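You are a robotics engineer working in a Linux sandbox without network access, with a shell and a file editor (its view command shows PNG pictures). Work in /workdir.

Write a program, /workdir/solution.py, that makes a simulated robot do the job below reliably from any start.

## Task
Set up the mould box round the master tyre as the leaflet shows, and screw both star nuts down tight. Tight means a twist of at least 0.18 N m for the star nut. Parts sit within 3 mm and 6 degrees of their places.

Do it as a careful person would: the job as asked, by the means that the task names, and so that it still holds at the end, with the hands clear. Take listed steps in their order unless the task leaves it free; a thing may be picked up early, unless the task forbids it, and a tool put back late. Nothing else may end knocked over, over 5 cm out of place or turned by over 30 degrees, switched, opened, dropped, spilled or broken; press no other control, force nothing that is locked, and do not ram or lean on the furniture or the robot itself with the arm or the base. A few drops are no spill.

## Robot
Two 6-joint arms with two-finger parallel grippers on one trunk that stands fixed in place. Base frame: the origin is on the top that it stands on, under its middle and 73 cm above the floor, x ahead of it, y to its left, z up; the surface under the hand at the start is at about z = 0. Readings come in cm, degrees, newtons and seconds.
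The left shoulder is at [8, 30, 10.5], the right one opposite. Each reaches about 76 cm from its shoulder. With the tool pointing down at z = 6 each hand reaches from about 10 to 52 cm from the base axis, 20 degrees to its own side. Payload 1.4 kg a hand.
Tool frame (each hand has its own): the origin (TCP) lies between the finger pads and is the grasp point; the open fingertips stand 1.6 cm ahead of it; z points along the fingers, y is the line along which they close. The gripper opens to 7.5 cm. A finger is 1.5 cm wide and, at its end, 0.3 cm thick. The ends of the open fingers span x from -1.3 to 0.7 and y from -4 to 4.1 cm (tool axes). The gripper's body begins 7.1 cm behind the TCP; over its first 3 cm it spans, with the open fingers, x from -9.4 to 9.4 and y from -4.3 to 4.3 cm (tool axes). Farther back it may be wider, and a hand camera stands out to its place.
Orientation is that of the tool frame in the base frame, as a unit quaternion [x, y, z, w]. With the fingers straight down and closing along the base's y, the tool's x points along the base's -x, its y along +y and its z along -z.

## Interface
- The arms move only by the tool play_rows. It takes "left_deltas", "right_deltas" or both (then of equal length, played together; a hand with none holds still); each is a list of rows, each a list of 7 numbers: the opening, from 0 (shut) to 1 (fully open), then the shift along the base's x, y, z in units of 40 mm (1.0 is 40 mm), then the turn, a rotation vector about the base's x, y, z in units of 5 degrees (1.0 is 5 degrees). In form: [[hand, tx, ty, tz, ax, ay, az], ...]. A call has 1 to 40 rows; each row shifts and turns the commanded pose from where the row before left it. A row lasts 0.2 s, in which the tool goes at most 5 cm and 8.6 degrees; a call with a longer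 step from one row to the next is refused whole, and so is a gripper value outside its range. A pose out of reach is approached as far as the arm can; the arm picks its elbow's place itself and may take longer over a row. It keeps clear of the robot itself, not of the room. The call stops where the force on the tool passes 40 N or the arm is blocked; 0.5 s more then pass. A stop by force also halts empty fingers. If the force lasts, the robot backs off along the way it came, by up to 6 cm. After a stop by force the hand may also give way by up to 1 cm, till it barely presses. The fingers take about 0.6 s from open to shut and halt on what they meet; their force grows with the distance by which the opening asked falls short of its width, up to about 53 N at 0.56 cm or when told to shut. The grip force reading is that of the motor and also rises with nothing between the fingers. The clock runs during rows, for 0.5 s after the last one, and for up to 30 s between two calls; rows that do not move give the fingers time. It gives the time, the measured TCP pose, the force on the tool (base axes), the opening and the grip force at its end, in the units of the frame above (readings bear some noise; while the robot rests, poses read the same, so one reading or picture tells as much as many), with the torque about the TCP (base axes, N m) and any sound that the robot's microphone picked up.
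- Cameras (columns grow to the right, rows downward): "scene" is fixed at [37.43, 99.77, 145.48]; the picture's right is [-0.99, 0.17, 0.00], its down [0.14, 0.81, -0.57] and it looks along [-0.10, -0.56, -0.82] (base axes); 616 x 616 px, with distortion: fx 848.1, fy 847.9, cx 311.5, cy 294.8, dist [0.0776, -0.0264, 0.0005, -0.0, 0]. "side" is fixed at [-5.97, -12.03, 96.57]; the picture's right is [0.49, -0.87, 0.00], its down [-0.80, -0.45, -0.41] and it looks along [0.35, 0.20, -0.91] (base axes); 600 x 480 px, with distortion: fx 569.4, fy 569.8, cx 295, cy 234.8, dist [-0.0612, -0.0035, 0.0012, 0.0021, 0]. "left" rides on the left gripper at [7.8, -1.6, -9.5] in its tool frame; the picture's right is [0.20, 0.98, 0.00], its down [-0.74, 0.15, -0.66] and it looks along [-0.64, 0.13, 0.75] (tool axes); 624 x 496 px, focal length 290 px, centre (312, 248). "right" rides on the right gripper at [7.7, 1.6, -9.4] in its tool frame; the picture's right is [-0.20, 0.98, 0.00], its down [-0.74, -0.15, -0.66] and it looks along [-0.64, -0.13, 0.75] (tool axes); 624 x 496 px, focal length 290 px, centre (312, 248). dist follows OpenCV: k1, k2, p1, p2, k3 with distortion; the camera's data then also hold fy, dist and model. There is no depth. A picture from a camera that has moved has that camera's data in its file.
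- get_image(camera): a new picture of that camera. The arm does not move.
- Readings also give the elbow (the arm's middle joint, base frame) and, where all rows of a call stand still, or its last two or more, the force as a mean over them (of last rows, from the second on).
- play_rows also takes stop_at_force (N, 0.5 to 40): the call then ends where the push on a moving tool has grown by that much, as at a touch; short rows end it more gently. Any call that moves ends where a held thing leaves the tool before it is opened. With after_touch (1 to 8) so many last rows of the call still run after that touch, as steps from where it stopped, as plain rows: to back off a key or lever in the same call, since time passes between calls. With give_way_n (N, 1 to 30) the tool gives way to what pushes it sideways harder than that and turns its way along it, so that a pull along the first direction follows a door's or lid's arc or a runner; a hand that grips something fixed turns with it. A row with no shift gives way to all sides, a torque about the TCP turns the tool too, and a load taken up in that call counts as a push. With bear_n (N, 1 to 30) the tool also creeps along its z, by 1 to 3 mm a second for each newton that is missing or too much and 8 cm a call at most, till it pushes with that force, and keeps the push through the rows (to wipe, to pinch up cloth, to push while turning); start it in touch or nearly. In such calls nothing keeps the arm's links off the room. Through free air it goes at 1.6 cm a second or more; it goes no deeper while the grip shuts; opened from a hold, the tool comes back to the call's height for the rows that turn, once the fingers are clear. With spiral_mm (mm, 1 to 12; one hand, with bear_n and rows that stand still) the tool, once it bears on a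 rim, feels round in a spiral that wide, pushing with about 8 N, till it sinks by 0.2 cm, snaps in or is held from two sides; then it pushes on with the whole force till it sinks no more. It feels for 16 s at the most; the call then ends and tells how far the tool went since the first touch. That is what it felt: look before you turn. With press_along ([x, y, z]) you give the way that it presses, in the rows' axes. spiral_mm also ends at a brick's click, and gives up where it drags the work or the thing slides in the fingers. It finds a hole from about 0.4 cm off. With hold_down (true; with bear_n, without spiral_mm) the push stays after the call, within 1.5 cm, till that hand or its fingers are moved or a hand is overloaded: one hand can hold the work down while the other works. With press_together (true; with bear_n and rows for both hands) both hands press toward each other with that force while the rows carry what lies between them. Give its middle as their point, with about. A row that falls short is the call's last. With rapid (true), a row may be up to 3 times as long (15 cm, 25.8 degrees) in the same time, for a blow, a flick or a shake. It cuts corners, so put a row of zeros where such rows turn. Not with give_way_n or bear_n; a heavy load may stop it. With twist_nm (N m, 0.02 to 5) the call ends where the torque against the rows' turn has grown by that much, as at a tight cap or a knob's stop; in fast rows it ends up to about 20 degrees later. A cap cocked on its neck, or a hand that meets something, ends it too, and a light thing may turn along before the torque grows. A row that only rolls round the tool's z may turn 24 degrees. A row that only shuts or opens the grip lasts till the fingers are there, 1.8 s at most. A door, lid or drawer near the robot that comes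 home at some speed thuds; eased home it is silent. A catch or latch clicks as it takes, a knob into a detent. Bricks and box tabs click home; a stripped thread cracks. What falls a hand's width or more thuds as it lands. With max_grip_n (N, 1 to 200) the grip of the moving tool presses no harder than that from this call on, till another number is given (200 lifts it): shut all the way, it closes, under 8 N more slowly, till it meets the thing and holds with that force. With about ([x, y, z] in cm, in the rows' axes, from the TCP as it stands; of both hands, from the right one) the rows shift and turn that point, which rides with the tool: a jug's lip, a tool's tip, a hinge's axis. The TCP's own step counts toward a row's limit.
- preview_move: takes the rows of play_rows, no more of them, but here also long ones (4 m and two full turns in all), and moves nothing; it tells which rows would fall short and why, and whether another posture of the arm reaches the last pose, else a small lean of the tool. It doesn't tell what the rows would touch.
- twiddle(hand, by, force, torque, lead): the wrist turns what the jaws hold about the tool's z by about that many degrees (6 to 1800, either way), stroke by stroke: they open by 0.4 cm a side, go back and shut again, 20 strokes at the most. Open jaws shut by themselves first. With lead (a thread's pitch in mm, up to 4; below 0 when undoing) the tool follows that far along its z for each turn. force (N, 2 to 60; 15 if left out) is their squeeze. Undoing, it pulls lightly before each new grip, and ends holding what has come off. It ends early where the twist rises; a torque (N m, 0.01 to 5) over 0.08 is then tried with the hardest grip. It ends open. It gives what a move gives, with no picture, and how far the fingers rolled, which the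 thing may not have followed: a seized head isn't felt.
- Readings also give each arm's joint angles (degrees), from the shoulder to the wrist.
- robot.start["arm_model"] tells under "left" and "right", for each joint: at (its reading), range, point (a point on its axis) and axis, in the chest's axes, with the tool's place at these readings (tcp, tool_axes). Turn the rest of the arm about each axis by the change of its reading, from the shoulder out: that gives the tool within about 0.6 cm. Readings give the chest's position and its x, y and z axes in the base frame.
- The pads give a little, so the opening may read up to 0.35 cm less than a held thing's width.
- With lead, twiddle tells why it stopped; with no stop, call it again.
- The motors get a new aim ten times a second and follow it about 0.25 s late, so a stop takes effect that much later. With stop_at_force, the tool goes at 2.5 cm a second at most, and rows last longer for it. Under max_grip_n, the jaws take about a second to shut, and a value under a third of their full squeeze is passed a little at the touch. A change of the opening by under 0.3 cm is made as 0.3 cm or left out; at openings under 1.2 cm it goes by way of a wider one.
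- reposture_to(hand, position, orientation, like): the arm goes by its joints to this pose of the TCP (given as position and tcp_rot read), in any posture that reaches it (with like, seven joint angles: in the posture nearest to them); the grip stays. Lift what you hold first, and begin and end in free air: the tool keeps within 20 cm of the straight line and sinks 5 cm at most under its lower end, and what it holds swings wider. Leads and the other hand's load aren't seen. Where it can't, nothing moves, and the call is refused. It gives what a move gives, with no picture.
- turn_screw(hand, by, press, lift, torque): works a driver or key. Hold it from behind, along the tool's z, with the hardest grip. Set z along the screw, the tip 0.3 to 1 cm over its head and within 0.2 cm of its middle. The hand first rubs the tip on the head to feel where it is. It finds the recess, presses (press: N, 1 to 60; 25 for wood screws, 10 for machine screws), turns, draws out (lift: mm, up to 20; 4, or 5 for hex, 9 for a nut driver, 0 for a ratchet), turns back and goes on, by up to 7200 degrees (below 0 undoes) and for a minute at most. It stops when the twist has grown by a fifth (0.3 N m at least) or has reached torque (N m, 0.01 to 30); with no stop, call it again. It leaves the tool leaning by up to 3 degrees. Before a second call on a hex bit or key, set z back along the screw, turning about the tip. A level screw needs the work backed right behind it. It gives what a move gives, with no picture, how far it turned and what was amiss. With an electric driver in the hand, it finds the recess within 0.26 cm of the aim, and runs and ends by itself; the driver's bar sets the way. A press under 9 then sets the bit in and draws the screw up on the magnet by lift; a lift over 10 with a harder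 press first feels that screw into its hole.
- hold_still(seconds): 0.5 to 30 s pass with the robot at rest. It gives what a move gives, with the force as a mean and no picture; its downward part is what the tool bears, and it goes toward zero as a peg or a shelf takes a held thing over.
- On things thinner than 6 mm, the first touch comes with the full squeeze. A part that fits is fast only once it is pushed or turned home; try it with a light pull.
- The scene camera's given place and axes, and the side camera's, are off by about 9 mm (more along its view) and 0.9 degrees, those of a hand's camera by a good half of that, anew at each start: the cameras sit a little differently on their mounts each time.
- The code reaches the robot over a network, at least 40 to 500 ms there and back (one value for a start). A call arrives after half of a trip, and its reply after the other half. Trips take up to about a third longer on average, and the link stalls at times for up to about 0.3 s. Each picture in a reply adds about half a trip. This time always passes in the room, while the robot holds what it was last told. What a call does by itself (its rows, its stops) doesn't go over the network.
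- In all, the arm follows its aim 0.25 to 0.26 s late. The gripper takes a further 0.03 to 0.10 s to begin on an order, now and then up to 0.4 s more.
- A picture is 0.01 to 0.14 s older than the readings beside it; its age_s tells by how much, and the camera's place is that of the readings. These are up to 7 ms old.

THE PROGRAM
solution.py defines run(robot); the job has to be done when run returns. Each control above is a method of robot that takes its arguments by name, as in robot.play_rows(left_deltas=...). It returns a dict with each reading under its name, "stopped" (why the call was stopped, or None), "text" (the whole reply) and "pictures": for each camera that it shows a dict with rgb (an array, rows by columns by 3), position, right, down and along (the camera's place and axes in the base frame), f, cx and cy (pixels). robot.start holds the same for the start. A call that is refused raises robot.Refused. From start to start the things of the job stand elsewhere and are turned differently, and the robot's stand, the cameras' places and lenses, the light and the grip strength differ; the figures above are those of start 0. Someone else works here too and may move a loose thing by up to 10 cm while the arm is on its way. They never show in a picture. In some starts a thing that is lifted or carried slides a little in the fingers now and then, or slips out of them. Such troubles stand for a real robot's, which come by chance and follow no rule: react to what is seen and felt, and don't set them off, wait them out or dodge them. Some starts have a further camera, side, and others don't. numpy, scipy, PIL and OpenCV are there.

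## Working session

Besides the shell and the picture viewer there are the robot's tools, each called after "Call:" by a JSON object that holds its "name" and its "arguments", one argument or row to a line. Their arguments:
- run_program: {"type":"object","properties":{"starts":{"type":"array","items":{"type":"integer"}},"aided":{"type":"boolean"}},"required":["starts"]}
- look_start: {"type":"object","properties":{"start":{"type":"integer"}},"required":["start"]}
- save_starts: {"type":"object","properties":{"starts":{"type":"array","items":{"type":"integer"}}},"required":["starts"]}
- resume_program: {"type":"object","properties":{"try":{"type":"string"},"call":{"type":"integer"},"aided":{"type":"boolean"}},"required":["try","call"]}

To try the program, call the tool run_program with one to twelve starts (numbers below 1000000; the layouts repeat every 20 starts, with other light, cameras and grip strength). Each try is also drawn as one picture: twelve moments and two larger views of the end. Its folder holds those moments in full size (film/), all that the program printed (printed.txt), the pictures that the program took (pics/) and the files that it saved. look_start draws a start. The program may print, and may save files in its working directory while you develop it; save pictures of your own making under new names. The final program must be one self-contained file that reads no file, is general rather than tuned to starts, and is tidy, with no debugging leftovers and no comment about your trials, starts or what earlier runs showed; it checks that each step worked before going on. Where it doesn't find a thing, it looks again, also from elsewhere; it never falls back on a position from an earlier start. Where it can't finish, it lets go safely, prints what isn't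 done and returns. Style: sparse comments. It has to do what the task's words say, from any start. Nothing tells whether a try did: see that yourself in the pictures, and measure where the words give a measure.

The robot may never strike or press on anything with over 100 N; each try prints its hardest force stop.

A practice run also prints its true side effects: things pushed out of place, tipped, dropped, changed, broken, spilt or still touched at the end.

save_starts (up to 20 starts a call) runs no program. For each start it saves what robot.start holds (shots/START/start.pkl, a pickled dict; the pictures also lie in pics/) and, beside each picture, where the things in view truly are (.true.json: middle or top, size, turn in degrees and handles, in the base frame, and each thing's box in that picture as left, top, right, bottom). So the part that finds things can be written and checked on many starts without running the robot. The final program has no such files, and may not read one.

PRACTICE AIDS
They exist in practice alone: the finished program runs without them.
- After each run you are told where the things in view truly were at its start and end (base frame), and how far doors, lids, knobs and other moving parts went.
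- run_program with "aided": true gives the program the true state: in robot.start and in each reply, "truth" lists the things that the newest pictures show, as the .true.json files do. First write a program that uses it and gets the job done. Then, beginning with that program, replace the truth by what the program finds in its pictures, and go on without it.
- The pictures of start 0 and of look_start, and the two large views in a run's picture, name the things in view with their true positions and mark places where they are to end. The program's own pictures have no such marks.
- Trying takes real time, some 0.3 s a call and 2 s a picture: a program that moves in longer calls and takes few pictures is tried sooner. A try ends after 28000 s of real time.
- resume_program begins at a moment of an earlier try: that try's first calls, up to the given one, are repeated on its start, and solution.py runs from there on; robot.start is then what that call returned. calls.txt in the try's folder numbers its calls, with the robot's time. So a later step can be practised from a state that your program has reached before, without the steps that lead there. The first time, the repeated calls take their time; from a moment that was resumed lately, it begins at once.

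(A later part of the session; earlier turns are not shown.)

View /workdir/tmp/all_scene.png

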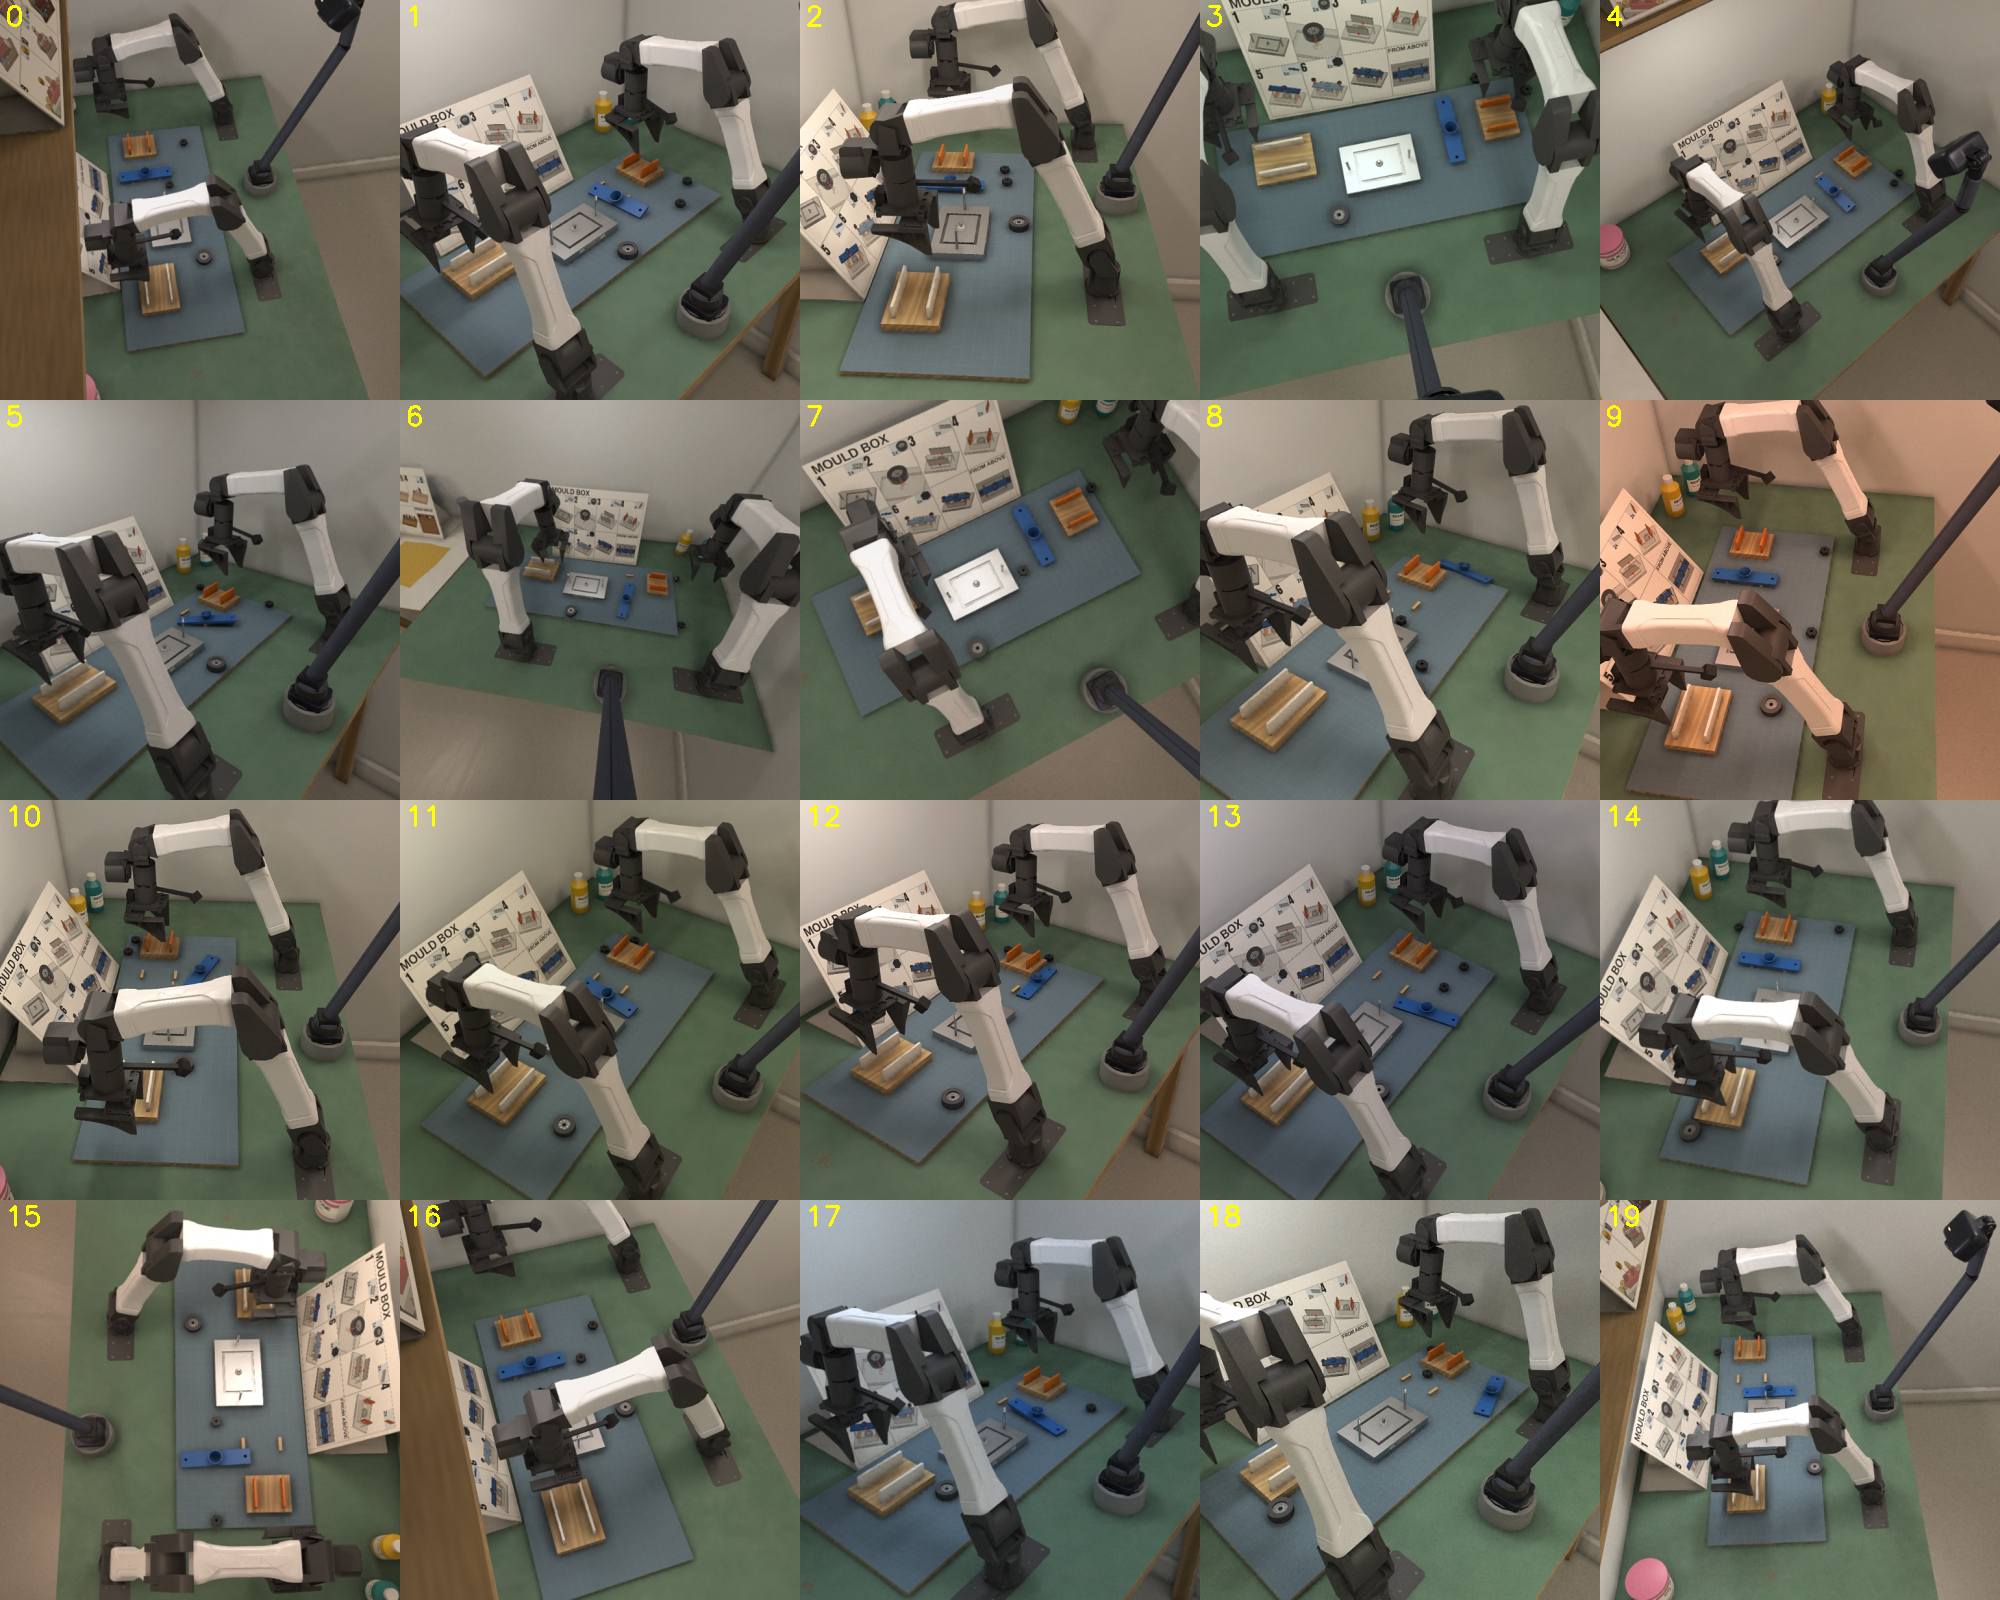

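View /workdir/tmp/a.png

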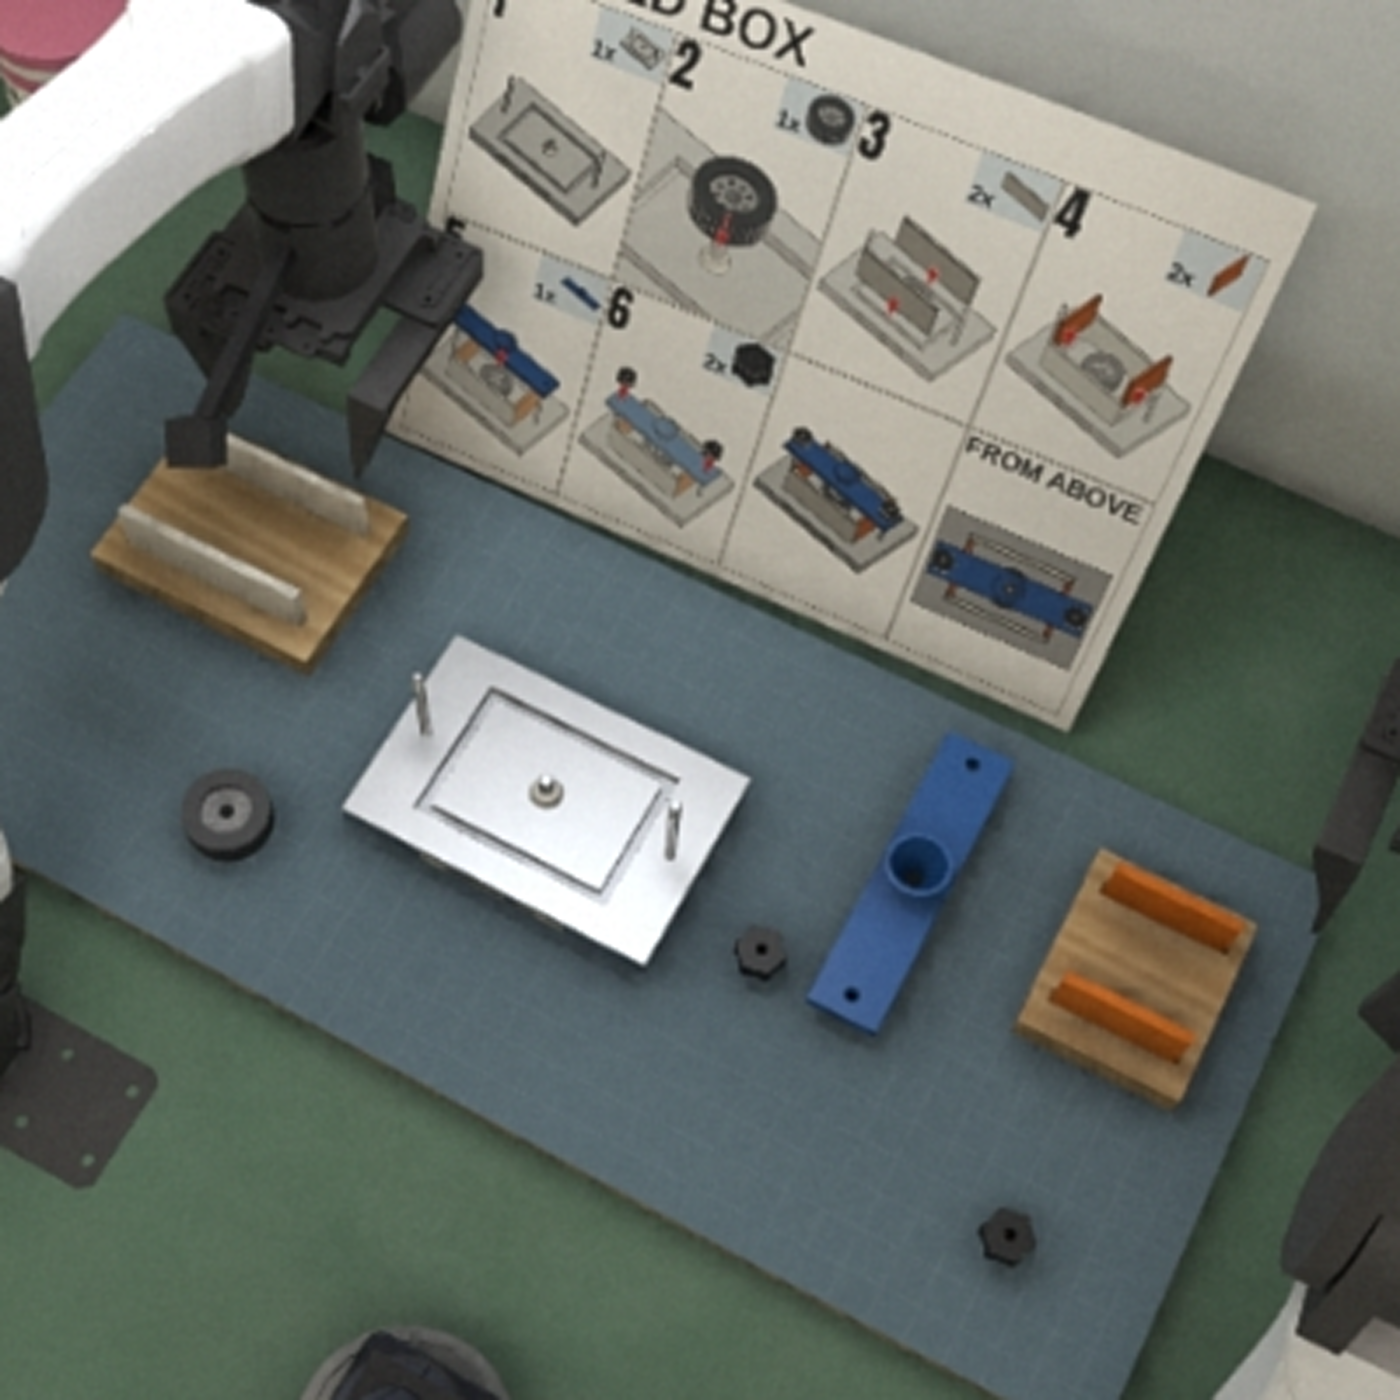

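```bash
cd /workdir; python3 - <<'E'
import pickle, json
for s in range(20):
    d=pickle.load(open(f'shots/{s}/start.pkl','rb'))
    T={}
    for c in d['pictures']:
        for th in json.load(open(f'shots/{s}/pics/000_{c}.true.json'))['things']:
            T[(th['name'],tuple(th['centre']))]=th
    out=[]
    for n in ['mould base plate','master tyre','pouring bar','star nut']:
        for k,th in T.items():
            if k[0]==n: out.append(f"{n.split()[-1]} {th['centre']} y{th['yaw']:.0f} t{th['tilt']}")
    others=set(k[0] for k in T)-{'mould base plate','master tyre','pouring bar','star nut','long mould wall','short mould wall','mould project board','mould leaflet','yellow resin bottle','teal resin bottle','silicone tub'}
    print(s,' | '.join(out),others, len(d['pictures']))
E
```

```text
0 plate [31.2, 10.3, 4.9] y-90 t0 | tyre [22.5, 24.4, 1.8] y23 t0 | bar [36.2, -8.2, 3.1] y0 t0 | nut [29.0, -3.2, 1.7] y-19 t0 | nut [21.9, -19.9, 1.7] y-81 t0 set() 4
1 plate [36.2, 0.3, 4.9] y-90 t0 | tyre [23.0, -3.6, 1.8] y174 t0 | bar [37.4, -15.7, 2.8] y4 t25 | nut [25.0, -26.0, 1.7] y33 t0 | nut [29.7, -35.3, 1.7] y14 t0 set() 4
2 plate [36.2, 15.3, 4.9] y-90 t0 | tyre [23.4, 11.7, 1.8] y-150 t0 | bar [41.2, -3.2, 3.1] y0 t0 | nut [27.0, -5.9, 1.7] y120 t0 | nut [27.9, -11.9, 1.7] y47 t0 set() 4
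3 plate [31.2, 0.3, 4.9] y-90 t0 | tyre [21.0, 11.9, 1.8] y-7 t0 | bar [36.2, -18.2, 3.1] y0 t0 | nut [42.8, -39.5, 0.8] y92 t0 | nut [48.7, -27.8, 0.8] y-162 t0 {'primer can'} 4
4 plate [31.2, 5.3, 4.9] y-90 t0 | tyre [25.5, 19.3, 1.8] y70 t0 | bar [31.6, -11.5, 2.8] y176 t21 | nut [23.8, -34.7, 0.8] y-18 t0 | nut [21.5, -29.5, 1.7] y-128 t0 set() 4
5 plate [36.2, 5.3, 4.9] y-90 t0 | tyre [23.3, 0.8, 1.8] y48 t0 | bar [37.3, -13.2, 3.1] y34 t6 | nut [27.9, -32.2, 1.7] y-170 t0 | nut [51.9, -28.0, 1.7] y-124 t0 set() 4
6 plate [36.2, 15.3, 4.9] y-90 t0 | tyre [23.0, 18.6, 1.8] y74 t0 | bar [31.8, -2.5, 2.8] y171 t4 | nut [47.4, -24.4, 1.2] y175 t90 | nut [24.8, -24.4, 0.8] y41 t0 set() 4
7 plate [36.2, 15.3, 4.9] y-90 t0 | tyre [22.0, 22.0, 1.8] y156 t0 | bar [41.2, -3.2, 3.1] y0 t0 | nut [34.1, 3.3, 1.7] y-171 t0 | nut [45.7, -22.6, 1.7] y-1 t0 set() 4
8 plate [31.2, 10.3, 4.9] y-90 t0 | tyre [18.1, 15.5, 1.8] y-17 t0 | bar [28.9, -29.4, 1.9] y171 t11 | nut [20.0, 9.0, 1.7] y105 t0 | nut [31.5, -1.1, 1.7] y7 t0 set() 4
9 plate [31.2, 5.3, 4.9] y-90 t0 | tyre [22.6, 22.2, 1.8] y124 t0 | bar [36.2, -13.2, 3.1] y0 t0 | nut [16.8, 1.9, 1.7] y-162 t0 | nut [17.1, -25.7, 1.7] y81 t0 set() 4
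10 plate [36.2, -4.7, 4.9] y-90 t0 | tyre [32.4, 9.1, 1.8] y165 t0 | bar [29.9, -24.5, 2.2] y-114 t0 | nut [49.5, -38.6, 1.7] y-144 t0 | nut [50.8, -32.8, 1.7] y-101 t0 {'primer can'} 4
11 plate [36.2, 5.3, 4.9] y-90 t0 | tyre [26.2, 27.9, 1.8] y-143 t0 | bar [38.7, -8.4, 2.6] y-9 t15 | nut [49.6, -23.8, 1.7] y65 t0 | nut [44.5, -31.6, 1.7] y102 t0 set() 4
12 plate [36.2, 5.3, 4.9] y-90 t0 | tyre [24.6, 28.0, 1.8] y-29 t0 | bar [33.9, -19.7, 2.2] y-86 t0 | nut [37.5, -32.0, 1.7] y-44 t0 | nut [49.9, -29.2, 1.7] y128 t0 set() 4
13 plate [36.2, 5.3, 4.9] y-90 t0 | tyre [23.9, 15.1, 1.8] y-90 t0 | bar [28.0, -10.4, 2.2] y-168 t0 | nut [28.5, -19.5, 1.7] y-64 t0 | nut [28.1, -29.0, 1.7] y-86 t0 set() 4
14 plate [36.2, 5.3, 4.9] y-90 t0 | tyre [47.3, 36.9, 1.8] y89 t0 | bar [41.2, -13.2, 3.1] y0 t0 | nut [24.5, -28.9, 1.7] y127 t0 | nut [53.1, -25.2, 1.0] y78 t16 set() 4
15 plate [36.2, 15.3, 4.9] y-90 t0 | tyre [25.0, 29.3, 1.8] y-86 t0 | bar [29.7, -6.4, 2.7] y-179 t3 | nut [29.5, -21.0, 1.7] y-71 t0 | nut [30.2, 2.7, 1.7] y-165 t0 set() 4
16 plate [36.2, 15.3, 4.9] y-90 t0 | tyre [22.4, 15.3, 1.8] y21 t0 | bar [41.2, -3.2, 3.1] y0 t0 | nut [22.6, -11.0, 1.7] y-76 t0 | nut [28.6, -1.8, 1.7] y27 t0 set() 4
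17 plate [31.2, 5.3, 4.9] y-90 t0 | tyre [27.2, 21.6, 1.8] y-134 t0 | bar [29.1, -12.0, 2.9] y172 t5 | nut [51.5, -18.7, 0.8] y-3 t180 | nut [21.0, -24.2, 1.7] y-109 t0 set() 4
18 plate [31.2, 0.3, 4.9] y-90 t0 | tyre [29.4, 29.0, 1.8] y-3 t0 | bar [20.2, -26.8, 2.2] y-72 t0 | nut [44.3, -33.4, 1.7] y-156 t0 | nut [37.3, -22.9, 1.7] y-88 t0 {'primer can'} 4
19 plate [36.2, 5.3, 4.9] y-90 t0 | tyre [22.1, 21.2, 1.8] y-102 t0 | bar [35.4, -7.5, 2.2] y1 t0 | nut [39.3, -32.4, 1.7] y65 t0 | nut [53.1, -25.5, 1.0] y-73 t16 set() 4
```

Call:
{"name": "look_start", "arguments": {
  "start": 6
}}

```text
time_s: 0.0
left_position: [39.64, 29.61, 11.66]
left_tcp_rot: [0.0, 1.0, -0.003, -0.008]
left_force: [-0.5, -0.1, 0.1]
left_wrist_torque: [-0.01, 0.01, 0.01]
left_gripper_width: 7.49
left_gripper_force: 0.0
left_joint angles: [0.4, 25.2, 0.0, 75.8, 79.9, 89.6, 0.4]
left_elbow: [19.2, 29.89, 34.39]
right_position: [39.83, -29.7, 12.14]
right_tcp_rot: [0.001, 1.0, 0.002, -0.01]
right_force: [-0.6, -0.5, 0.0]
right_wrist_torque: [-0.01, 0.01, -0.04]
right_gripper_width: 7.49
right_gripper_force: 0.2
right_joint angles: [0.4, 25.9, 0.0, 73.6, 81.6, 89.7, 0.4]
right_elbow: [19.5, -29.89, 34.2]
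chest position: [-0.0, 0.01, 10.52]
chest axes: [[1.0, 0.0, 0.0], [0.0, 1.0, 0.0], [0.0, 0.0, 1.0]]
head pan, tilt: [9.8, 55.6]
pictures: runs/002_start6/pics/000_scene.png, runs/002_start6/pics/000_right.png, runs/002_start6/pics/000_left.png, runs/002_start6/pics/000_side.png
```

View /workdir/runs/002_start6/pics/000_side.png

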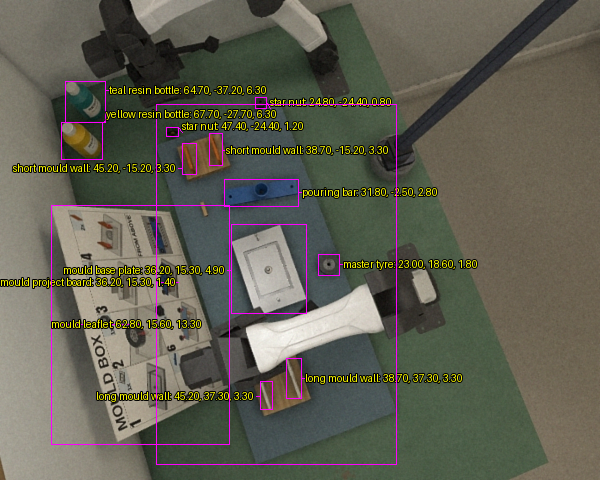

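```bash
cd /workdir; python3 - <<'E'
import pickle, json, numpy as np
for s in range(20):
    d=pickle.load(open(f'shots/{s}/start.pkl','rb'))
    print(s,[k for k in d if 'head' in k],[ (c,p['rgb'].shape[:2],np.round(p['position']).tolist(),round(p['f']),p.get('model')) for c,p in d['pictures'].items() if c in('scene','side')], d['left_position'][2], d['right_position'][2])
E
```

```text
0 [] [('scene', (616, 616), [37.0, 100.0, 145.0], 848, 'radial'), ('side', (480, 600), [-6.0, -12.0, 97.0], 569, 'radial')] 11.68 12.2
1 [] [('scene', (616, 616), [-38.0, 70.0, 87.0], 848, 'radial'), ('side', (480, 600), [4.0, 8.0, 99.0], 540, 'radial')] 11.9 12.18
2 [] [('scene', (616, 616), [20.0, 114.0, 78.0], 848, 'radial'), ('side', (480, 600), [2.0, -14.0, 101.0], 543, 'radial')] 11.63 12.2
3 [] [('scene', (616, 616), [0.0, 2.0, 104.0], 676, 'radial'), ('side', (480, 600), [-38.0, 67.0, 97.0], 613, 'radial')] 11.75 12.26
4 [] [('scene', (616, 616), [-44.0, 68.0, 147.0], 848, 'radial'), ('side', (480, 600), [25.0, 95.0, 147.0], 613, 'radial')] 11.65 12.19
5 [] [('scene', (616, 616), [-21.0, 60.0, 62.0], 593, 'radial'), ('side', (480, 600), [11.0, 24.0, 102.0], 562, 'radial')] 11.19 12.22
6 ['head pan, tilt'] [('scene', (616, 616), [-8.0, 1.0, 62.0], 263, 'radial'), ('side', (480, 600), [34.0, 28.0, 103.0], 451, 'radial')] 11.66 12.14
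7 [] [('scene', (616, 616), [12.0, 18.0, 105.0], 646, 'radial'), ('side', (480, 600), [0.0, 86.0, 46.0], 569, 'radial')] 11.66 12.19
8 [] [('scene', (616, 616), [-12.0, 66.0, 68.0], 678, 'radial'), ('side', (480, 600), [-9.0, 7.0, 100.0], 533, 'radial')] 12.54 12.7
9 [] [('scene', (616, 616), [6.0, 80.0, 106.0], 848, 'radial'), ('side', (480, 600), [1.0, -11.0, 100.0], 545, 'radial')] 11.65 12.19
10 [] [('scene', (616, 616), [26.0, 92.0, 95.0], 848, 'radial'), ('side', (480, 600), [-47.0, 78.0, 67.0], 613, 'radial')] 11.68 12.2
11 [] [('scene', (616, 616), [-15.0, 76.0, 103.0], 848, 'radial'), ('side', (480, 600), [1.0, -7.0, 101.0], 535, 'radial')] 11.67 12.16
12 [] [('scene', (616, 616), [-29.0, 89.0, 82.0], 848, 'radial'), ('side', (480, 600), [-4.0, 16.0, 99.0], 440, 'radial')] 11.73 12.17
13 [] [('scene', (616, 616), [-18.0, 64.0, 110.0], 848, 'radial'), ('side', (480, 600), [-8.0, 0.0, 95.0], 574, 'radial')] 11.64 12.18
14 [] [('scene', (616, 616), [12.0, 81.0, 115.0], 848, 'radial'), ('side', (480, 600), [-1.0, -10.0, 102.0], 507, 'radial')] 11.71 12.22
15 [] [('scene', (616, 616), [26.0, -31.0, 135.0], 848, 'radial'), ('side', (480, 600), [-25.0, 112.0, 54.0], 613, 'radial')] 11.77 12.23
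16 [] [('scene', (616, 616), [47.0, 76.0, 117.0], 848, 'radial'), ('side', (480, 600), [-5.0, -8.0, 100.0], 512, 'radial')] 11.76 12.21
17 [] [('scene', (616, 616), [-36.0, 81.0, 75.0], 848, 'radial'), ('side', (480, 600), [34.0, 56.0, 79.0], 468, 'radial')] 11.41 12.3
18 [] [('scene', (616, 616), [-21.0, 52.0, 66.0], 656, 'radial'), ('side', (480, 600), [-38.0, 72.0, 147.0], 613, 'radial')] 11.78 12.34
19 [] [('scene', (616, 616), [28.0, 101.0, 145.0], 848, 'radial'), ('side', (480, 600), [-27.0, 54.0, 114.0], 613, 'radial')] 11.49 12.15
```

```bash
cd /workdir; mkdir -p dev; cat > solution.py <<'E'
import numpy as np, pickle, os, time
from scipy.spatial.transform import Rotation as Rot
LOG=[]
def run(robot):
    print(os.getcwd(), os.listdir('.'), os.path.exists('/workdir/dev'))
    st=robot.start
    print([m for m in dir(robot) if not m.startswith('_')])
    cur={h:(np.array(st[h+'_position']),Rot.from_quat(st[h+'_tcp_rot'])) for h in('left','right')}
    def go(h,p,R,g=1.0):
        p0,R0=cur[h]
        d=np.array(p,float)-p0; w=(R*R0.inv()).as_rotvec(degrees=True)
        n=int(max(1,np.ceil(np.linalg.norm(d)/3),np.ceil(np.linalg.norm(w)/7)))
        row=[g,*(d/n/4),*(w/n/5)]
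        r=robot.play_rows(**{h+'_deltas':[row]*n})
        cur[h]=(np.array(p,float),R)
        e=(Rot.from_quat(r[h+'_tcp_rot'])*R.inv()).as_rotvec(degrees=True)
        print(h,'t',r['time_s'],np.round(p,2),'err',np.round(np.array(r[h+'_position'])-p,2),np.round(e,1),r['stopped'],r[h+'_joint angles'],r[h+'_force'],list(r['pictures']))
        return r
    def pic(c):
        r=robot.get_image(camera=c); LOG.append(r); return r
    def D(yaw=0,pitch=0): return Rot.from_euler('z',yaw,degrees=True)*Rot.from_euler('y',pitch,degrees=True)*Rot.from_quat([0,1,0,0])
    r=go('left',[36,28,16],D()); print(r['text']); print({k:v for k,v in r.items() if k not in('pictures','text')})
    r=pic('left'); print(r['text'],list(r))
    go('left',[33,10,16],D()); pic('left')
    go('left',[31,10,12],D()); pic('left')
    go('left',[31,10,12],D(-45)); pic('left')
    go('left',[31,10,12],D(-90)); pic('left')
    go('left',[31,10,12],D(0)); pic('left')
    go('left',[23,24,12],D(0)); pic('left')
    go('left',[23,24,6],D(0)); pic('left')
    go('left',[23,24,14],D(0));
    go('left',[36,10,22],D(0,-35)); pic('left')
    go('left',[30,30,16],D(0)); pic('left')
    go('right',[36,-20,14],D(0)); pic('right')
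    go('right',[36,-8,14],D(0)); pic('right')
    go('right',[29,-3.2,8],D(0)); pic('right')
    go('right',[29,-3.2,14],D(0));
    go('right',[31,10,14],D(0)); pic('right')
    go('right',[31,10,12],D(90)); pic('right')
    go('right',[31,10,12],D(90),0); pic('right')
    go('right',[31,10,12],D(90),0.4); pic('right')
    print(robot.preview_move(right_deltas=[[1,0,0,3,0,0,0]])['text'])
    pickle.dump(LOG,open('log.pkl','wb'))
E
```

```text
(no output)
```

Call:
{"name": "run_program", "arguments": {
  "starts": [0],
  "aided": true
}}

```text
start 0: the program ran to its end; ended at 45 s after 37 calls; force stops 0; side effects: none; picture: runs/003_start0/film.png
truly, at the start (base frame, cm): master tyre middle [22.5, 24.4, 1.8], turned 23.0 degrees; long mould wall middle [33.7, 32.3, 3.3], turned -90.0 degrees; short mould wall middle [33.7, -20.2, 3.3], turned -90.0 degrees; long mould wall middle [40.2, 32.3, 3.3], turned -90.0 degrees; short mould wall middle [40.2, -20.2, 3.3], turned -90.0 degrees; pouring bar middle [36.2, -8.2, 3.1], turned 0.0 degrees; star nut middle [29.0, -3.2, 1.7], turned -19.0 degrees; star nut middle [21.9, -19.9, 1.7], turned -81.0 degrees; mould base plate middle [31.2, 10.3, 4.9], turned -90.0 degrees; mould project board middle [31.2, 10.3, 1.4], turned -90.0 degrees; yellow resin bottle middle [62.7, -32.7, 6.3], turned -98.0 degrees; teal resin bottle middle [59.7, -42.2, 6.3], turned -118.0 degrees; mould leaflet middle [57.8, 9.5, 13.3], turned -88.0 degrees; silicone tub middle [59.7, 59.3, 5.0], turned -76.0 degrees
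truly, at the end (base frame, cm): master tyre middle [22.5, 24.4, 1.8], turned 23.0 degrees; long mould wall middle [33.7, 32.3, 3.3], turned -90.0 degrees; short mould wall middle [33.7, -20.2, 3.3], turned -90.0 degrees; long mould wall middle [40.2, 32.3, 3.3], turned -90.0 degrees; short mould wall middle [40.2, -20.2, 3.3], turned -90.0 degrees; pouring bar middle [36.2, -8.2, 3.1], turned 0.0 degrees; star nut middle [29.0, -3.2, 1.7], turned -19.0 degrees; star nut middle [21.9, -19.9, 1.7], turned -81.0 degrees; mould base plate middle [31.2, 10.3, 4.9], turned -90.0 degrees; mould project board middle [31.2, 10.3, 1.4], turned -90.0 degrees; mould leaflet middle [57.8, 9.5, 13.3], turned -88.0 degrees; silicone tub middle [59.7, 59.3, 5.0], turned -76.0 degrees
9, -3.1] []
left t 5.8 [31 10 12] err [ 0.02 -0.06 -0.01] [-0.2  0.5  0. ] None [34.1, 18.9, 0.0, 83.8, 77.7, 89.6, 34.1] [3.1, -1.7, 2.3] []
left t 8.6 [31 10 12] err [-0.02  0.03  0.03] [-0.2 -0.2  0.6] None [39.3, 20.1, 0.0, 81.9, 77.8, 90.0, -5.0] [1.9, -1.8, 1.2] []
left t 11.3 [31 10 12] err [ 0.03  0.04 -0.03] [0.1 0.1 0.3] None [44.2, 17.1, 0.0, 86.0, 77.0, 90.0, -45.5] [-2.5, 3.7, -2.1] []
left t 15.4 [31 10 12] err [-0.06 -0.1  -0.1 ] [ 0.2  0.3 -0.5] None [34.5, 18.8, 0.0, 84.0, 77.5, 90.0, 34.0] [5.2, -4.2, 1.9] []
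left t 18.0 [23 24 12] err [ 0.3  -0.18  0.08] [ 0.1 -0.3  0. ] None [16.1, -10.4, 0.0, 115.0, 75.2, 90.2, 16.0] [2.0, -1.8, 1.5] []
left t 19.9 [23 24  6] err [ 0.15 -0.02  0.18] [ 0.1 -0.5 -0.1] None [15.8, -9.2, 0.0, 127.5, 61.3, 90.2, 15.7] [0.1, -2.1, 1.7] []
left t 21.8 [23 24 14] err [-0.06  0.04 -0.22] [ 0.3  0.2 -0.2] None [15.8, -10.8, 0.0, 111.4, 79.5, 90.2, 15.6] [-1.8, 0.7, -2.7] []
left t 24.0 [36 10 22] err [-0.18  0.18 -0.08] [ 0.2  0.7 -0.3] None [39.5, 3.9, 0.0, 81.8, 66.6, 111.0, 33.9] [-2.9, 4.1, -4.2] []
left t 27.1 [30 30 16] err [0.16 0.06 0.18] [ 0.2 -0.9  0.2] None [0.0, 2.6, 0.0, 93.4, 83.1, 90.2, 0.1] [2.5, -0.7, 1.4] []
right t 29.3 [ 36 -20  14] err [ 0.16  0.03 -0.09] [0.5 0.1 0.2] None [16.0, 19.6, 0.0, 78.3, 82.0, 89.6, 15.8] [7.2, 1.3, 2.9] []
right t 31.4 [36 -8 14] err [-0.11 -0.13  0.  ] [ 0.5 -0.3  0.2] None [32.4, 31.4, 0.0, 60.9, 87.2, 89.7, 32.2] [-7.2, -5.6, -4.7] []
right t 33.5 [29.  -3.2  8. ] err [ 0.02 -0.06 -0.14] [0.2 0.3 0.2] None [44.1, 25.3, 0.0, 84.2, 70.7, 89.6, 43.9] [3.2, 2.9, 0.5] []
right t 35.3 [29.  -3.2 14. ] err [-0.12 -0.13 -0.13] [0.3 0.3 0.3] None [44.2, 25.1, 0.0, 70.7, 84.2, 89.5, 43.9] [2.0, 1.3, 0.4] []
right t 36.5 [31 10 14] err [-1.65 -9.84 -0.07] [0.5 0.1 0.2] None [47.2, 32.5, 0.0, 59.4, 87.8, 89.6, 47.1] [-2.6, -3.5, -2.7] []
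right t 40.5 [31 10 12] err [-1.49 -9.92 -0.28] [ 0.1  0.4 -0.5] None [55.5, 34.1, 0.0, 61.8, 84.1, 89.6, -33.9] [3.4, 4.9, 2.4] []
right t 42.5 [31 10 12] err [-1.5  -9.87 -0.3 ] [ 0.1  0.4 -0.2] None [55.6, 34.2, 0.0, 61.8, 84.1, 89.6, -34.2] [1.8, 1.6, 1.5] []
right t 44.2 [31 10 12] err [-1.57 -9.94 -0.27] [-0.1  0.6 -0.3] None [55.6, 34.2, 0.0, 61.7, 84.4, 89.6, -34.1] [-1.1, -1.2, -1.3] []
right hand would fall short: row 1 (row 1: joint 4 at its end (1 is at the shoulder); short by 10.5 cm and 0.0 degrees; no clear posture reaches the last pose from here; it does with the tool turned by [30.0, 0.0, 0.0] degrees about the base axes)
```

```bash
cd /workdir; ls -R runs/003_start0 | head -80; head -c 5000 runs/003_start0/printed.txt; echo; head -20 runs/003_start0/calls.txt
```

```text
runs/003_start0:
calls.txt
film
film.png
log.pkl
pics
printed.txt
solution.py

runs/003_start0/film:
00_0s.png
01_6s.png
02_6s.png
03_11s.png
04_18s.png
05_24s.png
06_24s.png
07_29s.png
08_35s.png
09_40s.png
10_40s.png
11_45s.png

runs/003_start0/pics:
000_left.json
000_left.png
000_right.json
000_right.png
000_scene.json
000_scene.png
000_side.json
000_side.png
002_left.json
002_left.png
004_left.json
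004_left.png
007_left.json
007_left.png
009_left.json
009_left.png
012_left.json
012_left.png
014_left.json
014_left.png
017_left.json
017_left.png
019_left.json
019_left.png
023_left.json
023_left.png
025_left.json
025_left.png
028_right.json
028_right.png
030_right.json
030_right.png
032_right.json
032_right.png
036_right.json
036_right.png
039_right.json
039_right.png
041_right.json
041_right.png
043_right.json
043_right.png
/workdir/runs/003_start0 ['.link', 'solution.py', 'printed.txt', 'pics'] True
['Refused', 'start']
left t 1.1 [36 28 16] err [ 0.18  0.07 -0.13] [0. 0. 0.] None [3.2, 17.1, 0.0, 77.2, 85.7, 90.0, 3.2] [-0.8, 0.1, -1.9] []
time_s: 1.1
left_position: [36.18, 28.07, 15.87]
left_tcp_rot: [0.0, 1.0, 0.0, 0.0]
left_force: [-0.8, 0.1, -1.9]
left_wrist_torque: [-0.03, -0.02, -0.01]
left_gripper_width: 7.49
left_gripper_force: 0.1
left_joint angles: [3.2, 17.1, 0.0, 77.2, 85.7, 90.0, 3.2]
left_elbow: [15.7, 29.5, 35.69]
right_position: [39.57, -29.67, 12.2]
right_tcp_rot: [0.0, 1.0, 0.002, -0.014]
right_force: [1.3, 0.1, 1.0]
right_wrist_torque: [0.01, 0.01, 0.01]
right_gripper_width: 7.49
right_gripper_force: 0.1
right_joint angles: [0.4, 25.8, 0.0, 73.8, 82.0, 89.8, 0.4]
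right_elbow: [19.5, -29.91, 34.3]
left joints allow a turn about the tool's z of: [120.0, -120.0]
chest position: [-0.01, -0.0, 10.49]
chest axes: [[1.0, 0.0, 0.0], [0.0, 1.0, 0.0], [0.0, 0.0, 1.0]]
{'stopped': None, 'time_s': 1.1, 'left_position': [36.18, 28.07, 15.87], 'left_tcp_rot': [0.0, 1.0, 0.0, 0.0], 'left_force': [-0.8, 0.1, -1.9], 'left_wrist_torque': [-0.03, -0.02, -0.01], 'left_gripper_width': 7.49, 'left_gripper_force': 0.1, 'left_joint angles': [3.2, 17.1, 0.0, 77.2, 85.7, 90.0, 3.2], 'left_elbow': [15.7, 29.5, 35.69], 'right_position': [39.57, -29.67, 12.2], 'right_tcp_rot': [0.0, 1.0, 0.002, -0.014], 'right_force': [1.3, 0.1, 1.0], 'right_wrist_torque': [0.01, 0.01, 0.01], 'right_gripper_width': 7.49, 'right_gripper_force': 0.1, 'right_joint angles': [0.4, 25.8, 0.0, 73.8, 82.0, 89.8, 0.4], 'right_elbow': [19.5, -29.91, 34.3], "left joints allow a turn about the tool's z of": [120.0, -120.0], 'chest position': [-0.01, -0.0, 10.49], 'chest axes': [[1.0, 0.0, 0.0], [0.0, 1.0, 0.0], [0.0, 0.0, 1.0]], 'truth': [{'name': 'master tyre', 'centre': [22.5, 24.4, 1.8], 'size': [4.6, 4.6, 1.7], 'yaw': 23.0, 'tilt': 0, 'foot_top_z': [0.9, 2.6]}, {'name': 'long mould wall', 'centre': [33.7, 32.3, 3.3], 'size': [11.2, 0.6, 4.8], 'yaw': -90.0, 'tilt': 0, 'foot_top_z': [0.9, 5.7]}, {'name': 'short mould wall', 'centre': [33.7, -20.2, 3.3], 'size': [6.7, 0.6, 4.8], 'yaw': -90.0, 'tilt': 0, 'foot_top_z': [0.9, 5.7]}, {'name': 'long mould wall', 'centre': [40.2, 32.3, 3.3], 'size': [11.2, 0.6, 4.8], 'yaw': -90.0, 'tilt': 0, 'foot_top_z': [0.9, 5.7]}, {'name': 'short mould wall', 'centre': [40.2, -20.2, 3.3], 'size': [6.7, 0.6, 4.8], 'yaw': -90.0, 'tilt': 0, 'foot_top_z': [0.9, 5.7]}, {'name': 'pouring bar', 'centre': [36.2, -8.2, 3.1], 'size': [16.8, 3.8, 2.5], 'yaw': 0.0,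 'tilt': 0, 'foot_top_z': [1.8, 4.3]}, {'name': 'star nut', 'centre': [29.0, -3.2, 1.7], 'size': [2.7, 2.5, 1.6], 'yaw': -19.0, 'tilt': 0, 'foot_top_z': [0.9, 2.5]}, {'name': 'star nut', 'centre': [21.9, -19.9, 1.7], 'size': [2.7, 2.5, 1.6], 'yaw': -81.0, 'tilt': 0, 'foot_top_z': [0.9, 2.5]}, {'name': 'mould base plate', 'centre': [31.2, 10.3, 4.9], 'size': [17.6, 11.6, 7.9], 'yaw': -90.0, 'tilt': 0, 'foot_top_z': [0.9, 8.8]}, {'name': 'mould project board', 'centre': [31.2, 10.3, 1.4], 'size': [76.0, 32.0, 2.7], 'yaw': -90.0, 'tilt': 0, 'foot_top_z': [0.0, 2.7]}, {'name': 'yellow resin bottle', 'centre': [62.7, -32.7, 6.3], 'size': [5.2, 5.2, 12.5], 'yaw': -98.0, 'tilt': 0, 'foot_top_z': [0.0, 12.5]}, {'name': 'teal resin bottle', 'centre': [59.7, -42.2, 6.3], 'size': [5.2, 5.2, 12.5], 'yaw': -118.0, 'tilt': 0, 'foot_top_z': [0.0, 12.5]}, {'name': 'mould leaflet', 'centre': [57.8, 9.5, 13.3], 'size': [42.0, 19.3, 26.5], 'yaw': -88.0, 'tilt': 0, 'foot_top_z': [0.0, 26.5]}, {'name': 'silicone tub', 'centre': [59.7, 59.3, 5.0], 'size': [10.0, 10.0, 10.0], 'yaw': -76.0, 'tilt': 0, 'foot_top_z': [0.0, 10.0]}]}
taken ['stopped', 'text', 'taken', 'truth', 'pictures']
left t 3.9 [33 10 16] err [-0.11  0.06 -0.1 ] [-0.3  0.1 -0.1] None [32.4, 23.1, 0.0, 68.9, 87.9, 89.6, 32.3] [-3.2, 1.9, -3.1] []
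left t 5.8 [31 10 12] err [ 0.02 -0.06 -0.01] [-0.2  0.5  0. ] None [34.1, 18.9, 0.0, 83.8, 77.7, 89.6, 34.1] [3.1, -1.7, 2.3] []
left t 8.6 [31 10 12] err [-0.02  0.03  0.03] [-0.2 -0.2  0.6] None [39.3, 20.1, 0.0, 81.9, 77.8, 90.0, -5.0] [1.9, -1.8, 1.2] []
left t 11.3 [31 10 12] err [ 0.03  0.04 -0.03] [0.1 0.1 0.3] None [44.2, 17.1, 0.0, 86.0, 77.0, 90.0, -45.5] [-2.5, 3.7, -2.1] []
left t 15.4 [31 10 12] err [-0.06 -0.1  -0.1 ] [ 0.2  0.3 -0.5] None [34.5, 18.8, 0.0, 84.0, 77.5, 90.0, 34.0] [5.2, -4.2, 1.9] []
left t 18.0 [23 24 12] err [ 0.3  -0.18  0.08] [ 0.1 -0.3  0. ] None [16.1, -10.4, 0.0, 115.0, 75.2, 90.2, 16.0] [2.0, -1.8, 1.5] []
left t 19.9 [23 24  6] err [ 0.15 -0.02  0.18] [ 0.1 -0.5 -0.1] None [15.8, -9.2, 0.0, 127.5, 61.3, 90.2, 15.7] [0.1, -2.1, 1.7] []
left t 21.8 [23 24 14] err [-0.06  0.04 -0.22] [ 0.3  0.2 -0.2] None [15.8, -10.8, 0.0, 111.4, 79.5, 90.2, 15.6] [-1.8, 0.7, -2.7] []
left t 24.0 [36 10 22] err [-0.18  0.18 -0.08] [ 0.2  0.7 -0.3] None [39.5, 3.9, 0.0, 81.8, 66.6, 111.0, 33.9] [-2.9, 4.1, -4.2] []
left t 27.1 [30 30 16] err [0.16 0.06 0.18] [ 0.2 -0.9  0.2] N
1 1.1 s play_rows
2 1.5 s get_image
3 3.9 s play_rows
4 4.4 s get_image
5 5.8 s play_rows
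6 6.2 s get_image
7 8.6 s play_rows
8 9.0 s get_image
9 11.3 s play_rows
10 11.8 s get_image
11 15.4 s play_rows
12 15.8 s get_image
13 18.0 s play_rows
14 18.4 s get_image
15 19.9 s play_rows
16 20.2 s get_image
17 21.8 s play_rows
18 24.0 s play_rows
19 24.5 s get_image
20 27.1 s play_rows
```

```bash
cd /workdir; cat > dev/mont.py <<'E'
import sys,cv2,numpy as np,glob,os
def mont(files,out,cols=3,scale=1.0):
    ims=[]
    for f in files:
        im=cv2.imread(f) if isinstance(f,str) else f
        if scale!=1: im=cv2.resize(im,None,fx=scale,fy=scale,interpolation=cv2.INTER_CUBIC if scale>1 else cv2.INTER_AREA)
        im=im.copy()
        if isinstance(f,str): cv2.putText(im,os.path.basename(f)[:-4],(4,16),0,0.5,(0,255,255),1)
        ims.append(im)
    H=max(i.shape[0] for i in ims);W=max(i.shape[1] for i in ims)
    rows=(len(ims)+cols-1)//cols
    M=np.zeros((rows*H,cols*W,3),np.uint8)
    for k,i in enumerate(ims): M[k//cols*H:k//cols*H+i.shape[0],k%cols*W:k%cols*W+i.shape[1]]=i
    cv2.imwrite(out,M)
if __name__=='__main__':
    mont(sys.argv[3:],'/workdir/tmp/m.png',int(sys.argv[1]),float(sys.argv[2]))
E
cd runs/003_start0/pics; python3 /workdir/dev/mont.py 3 1 004_left.png 007_left.png 009_left.png 012_left.png 019_left.png 023_left.png 028_right.png 030_right.png 032_right.png
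```

```text
(no output)
```

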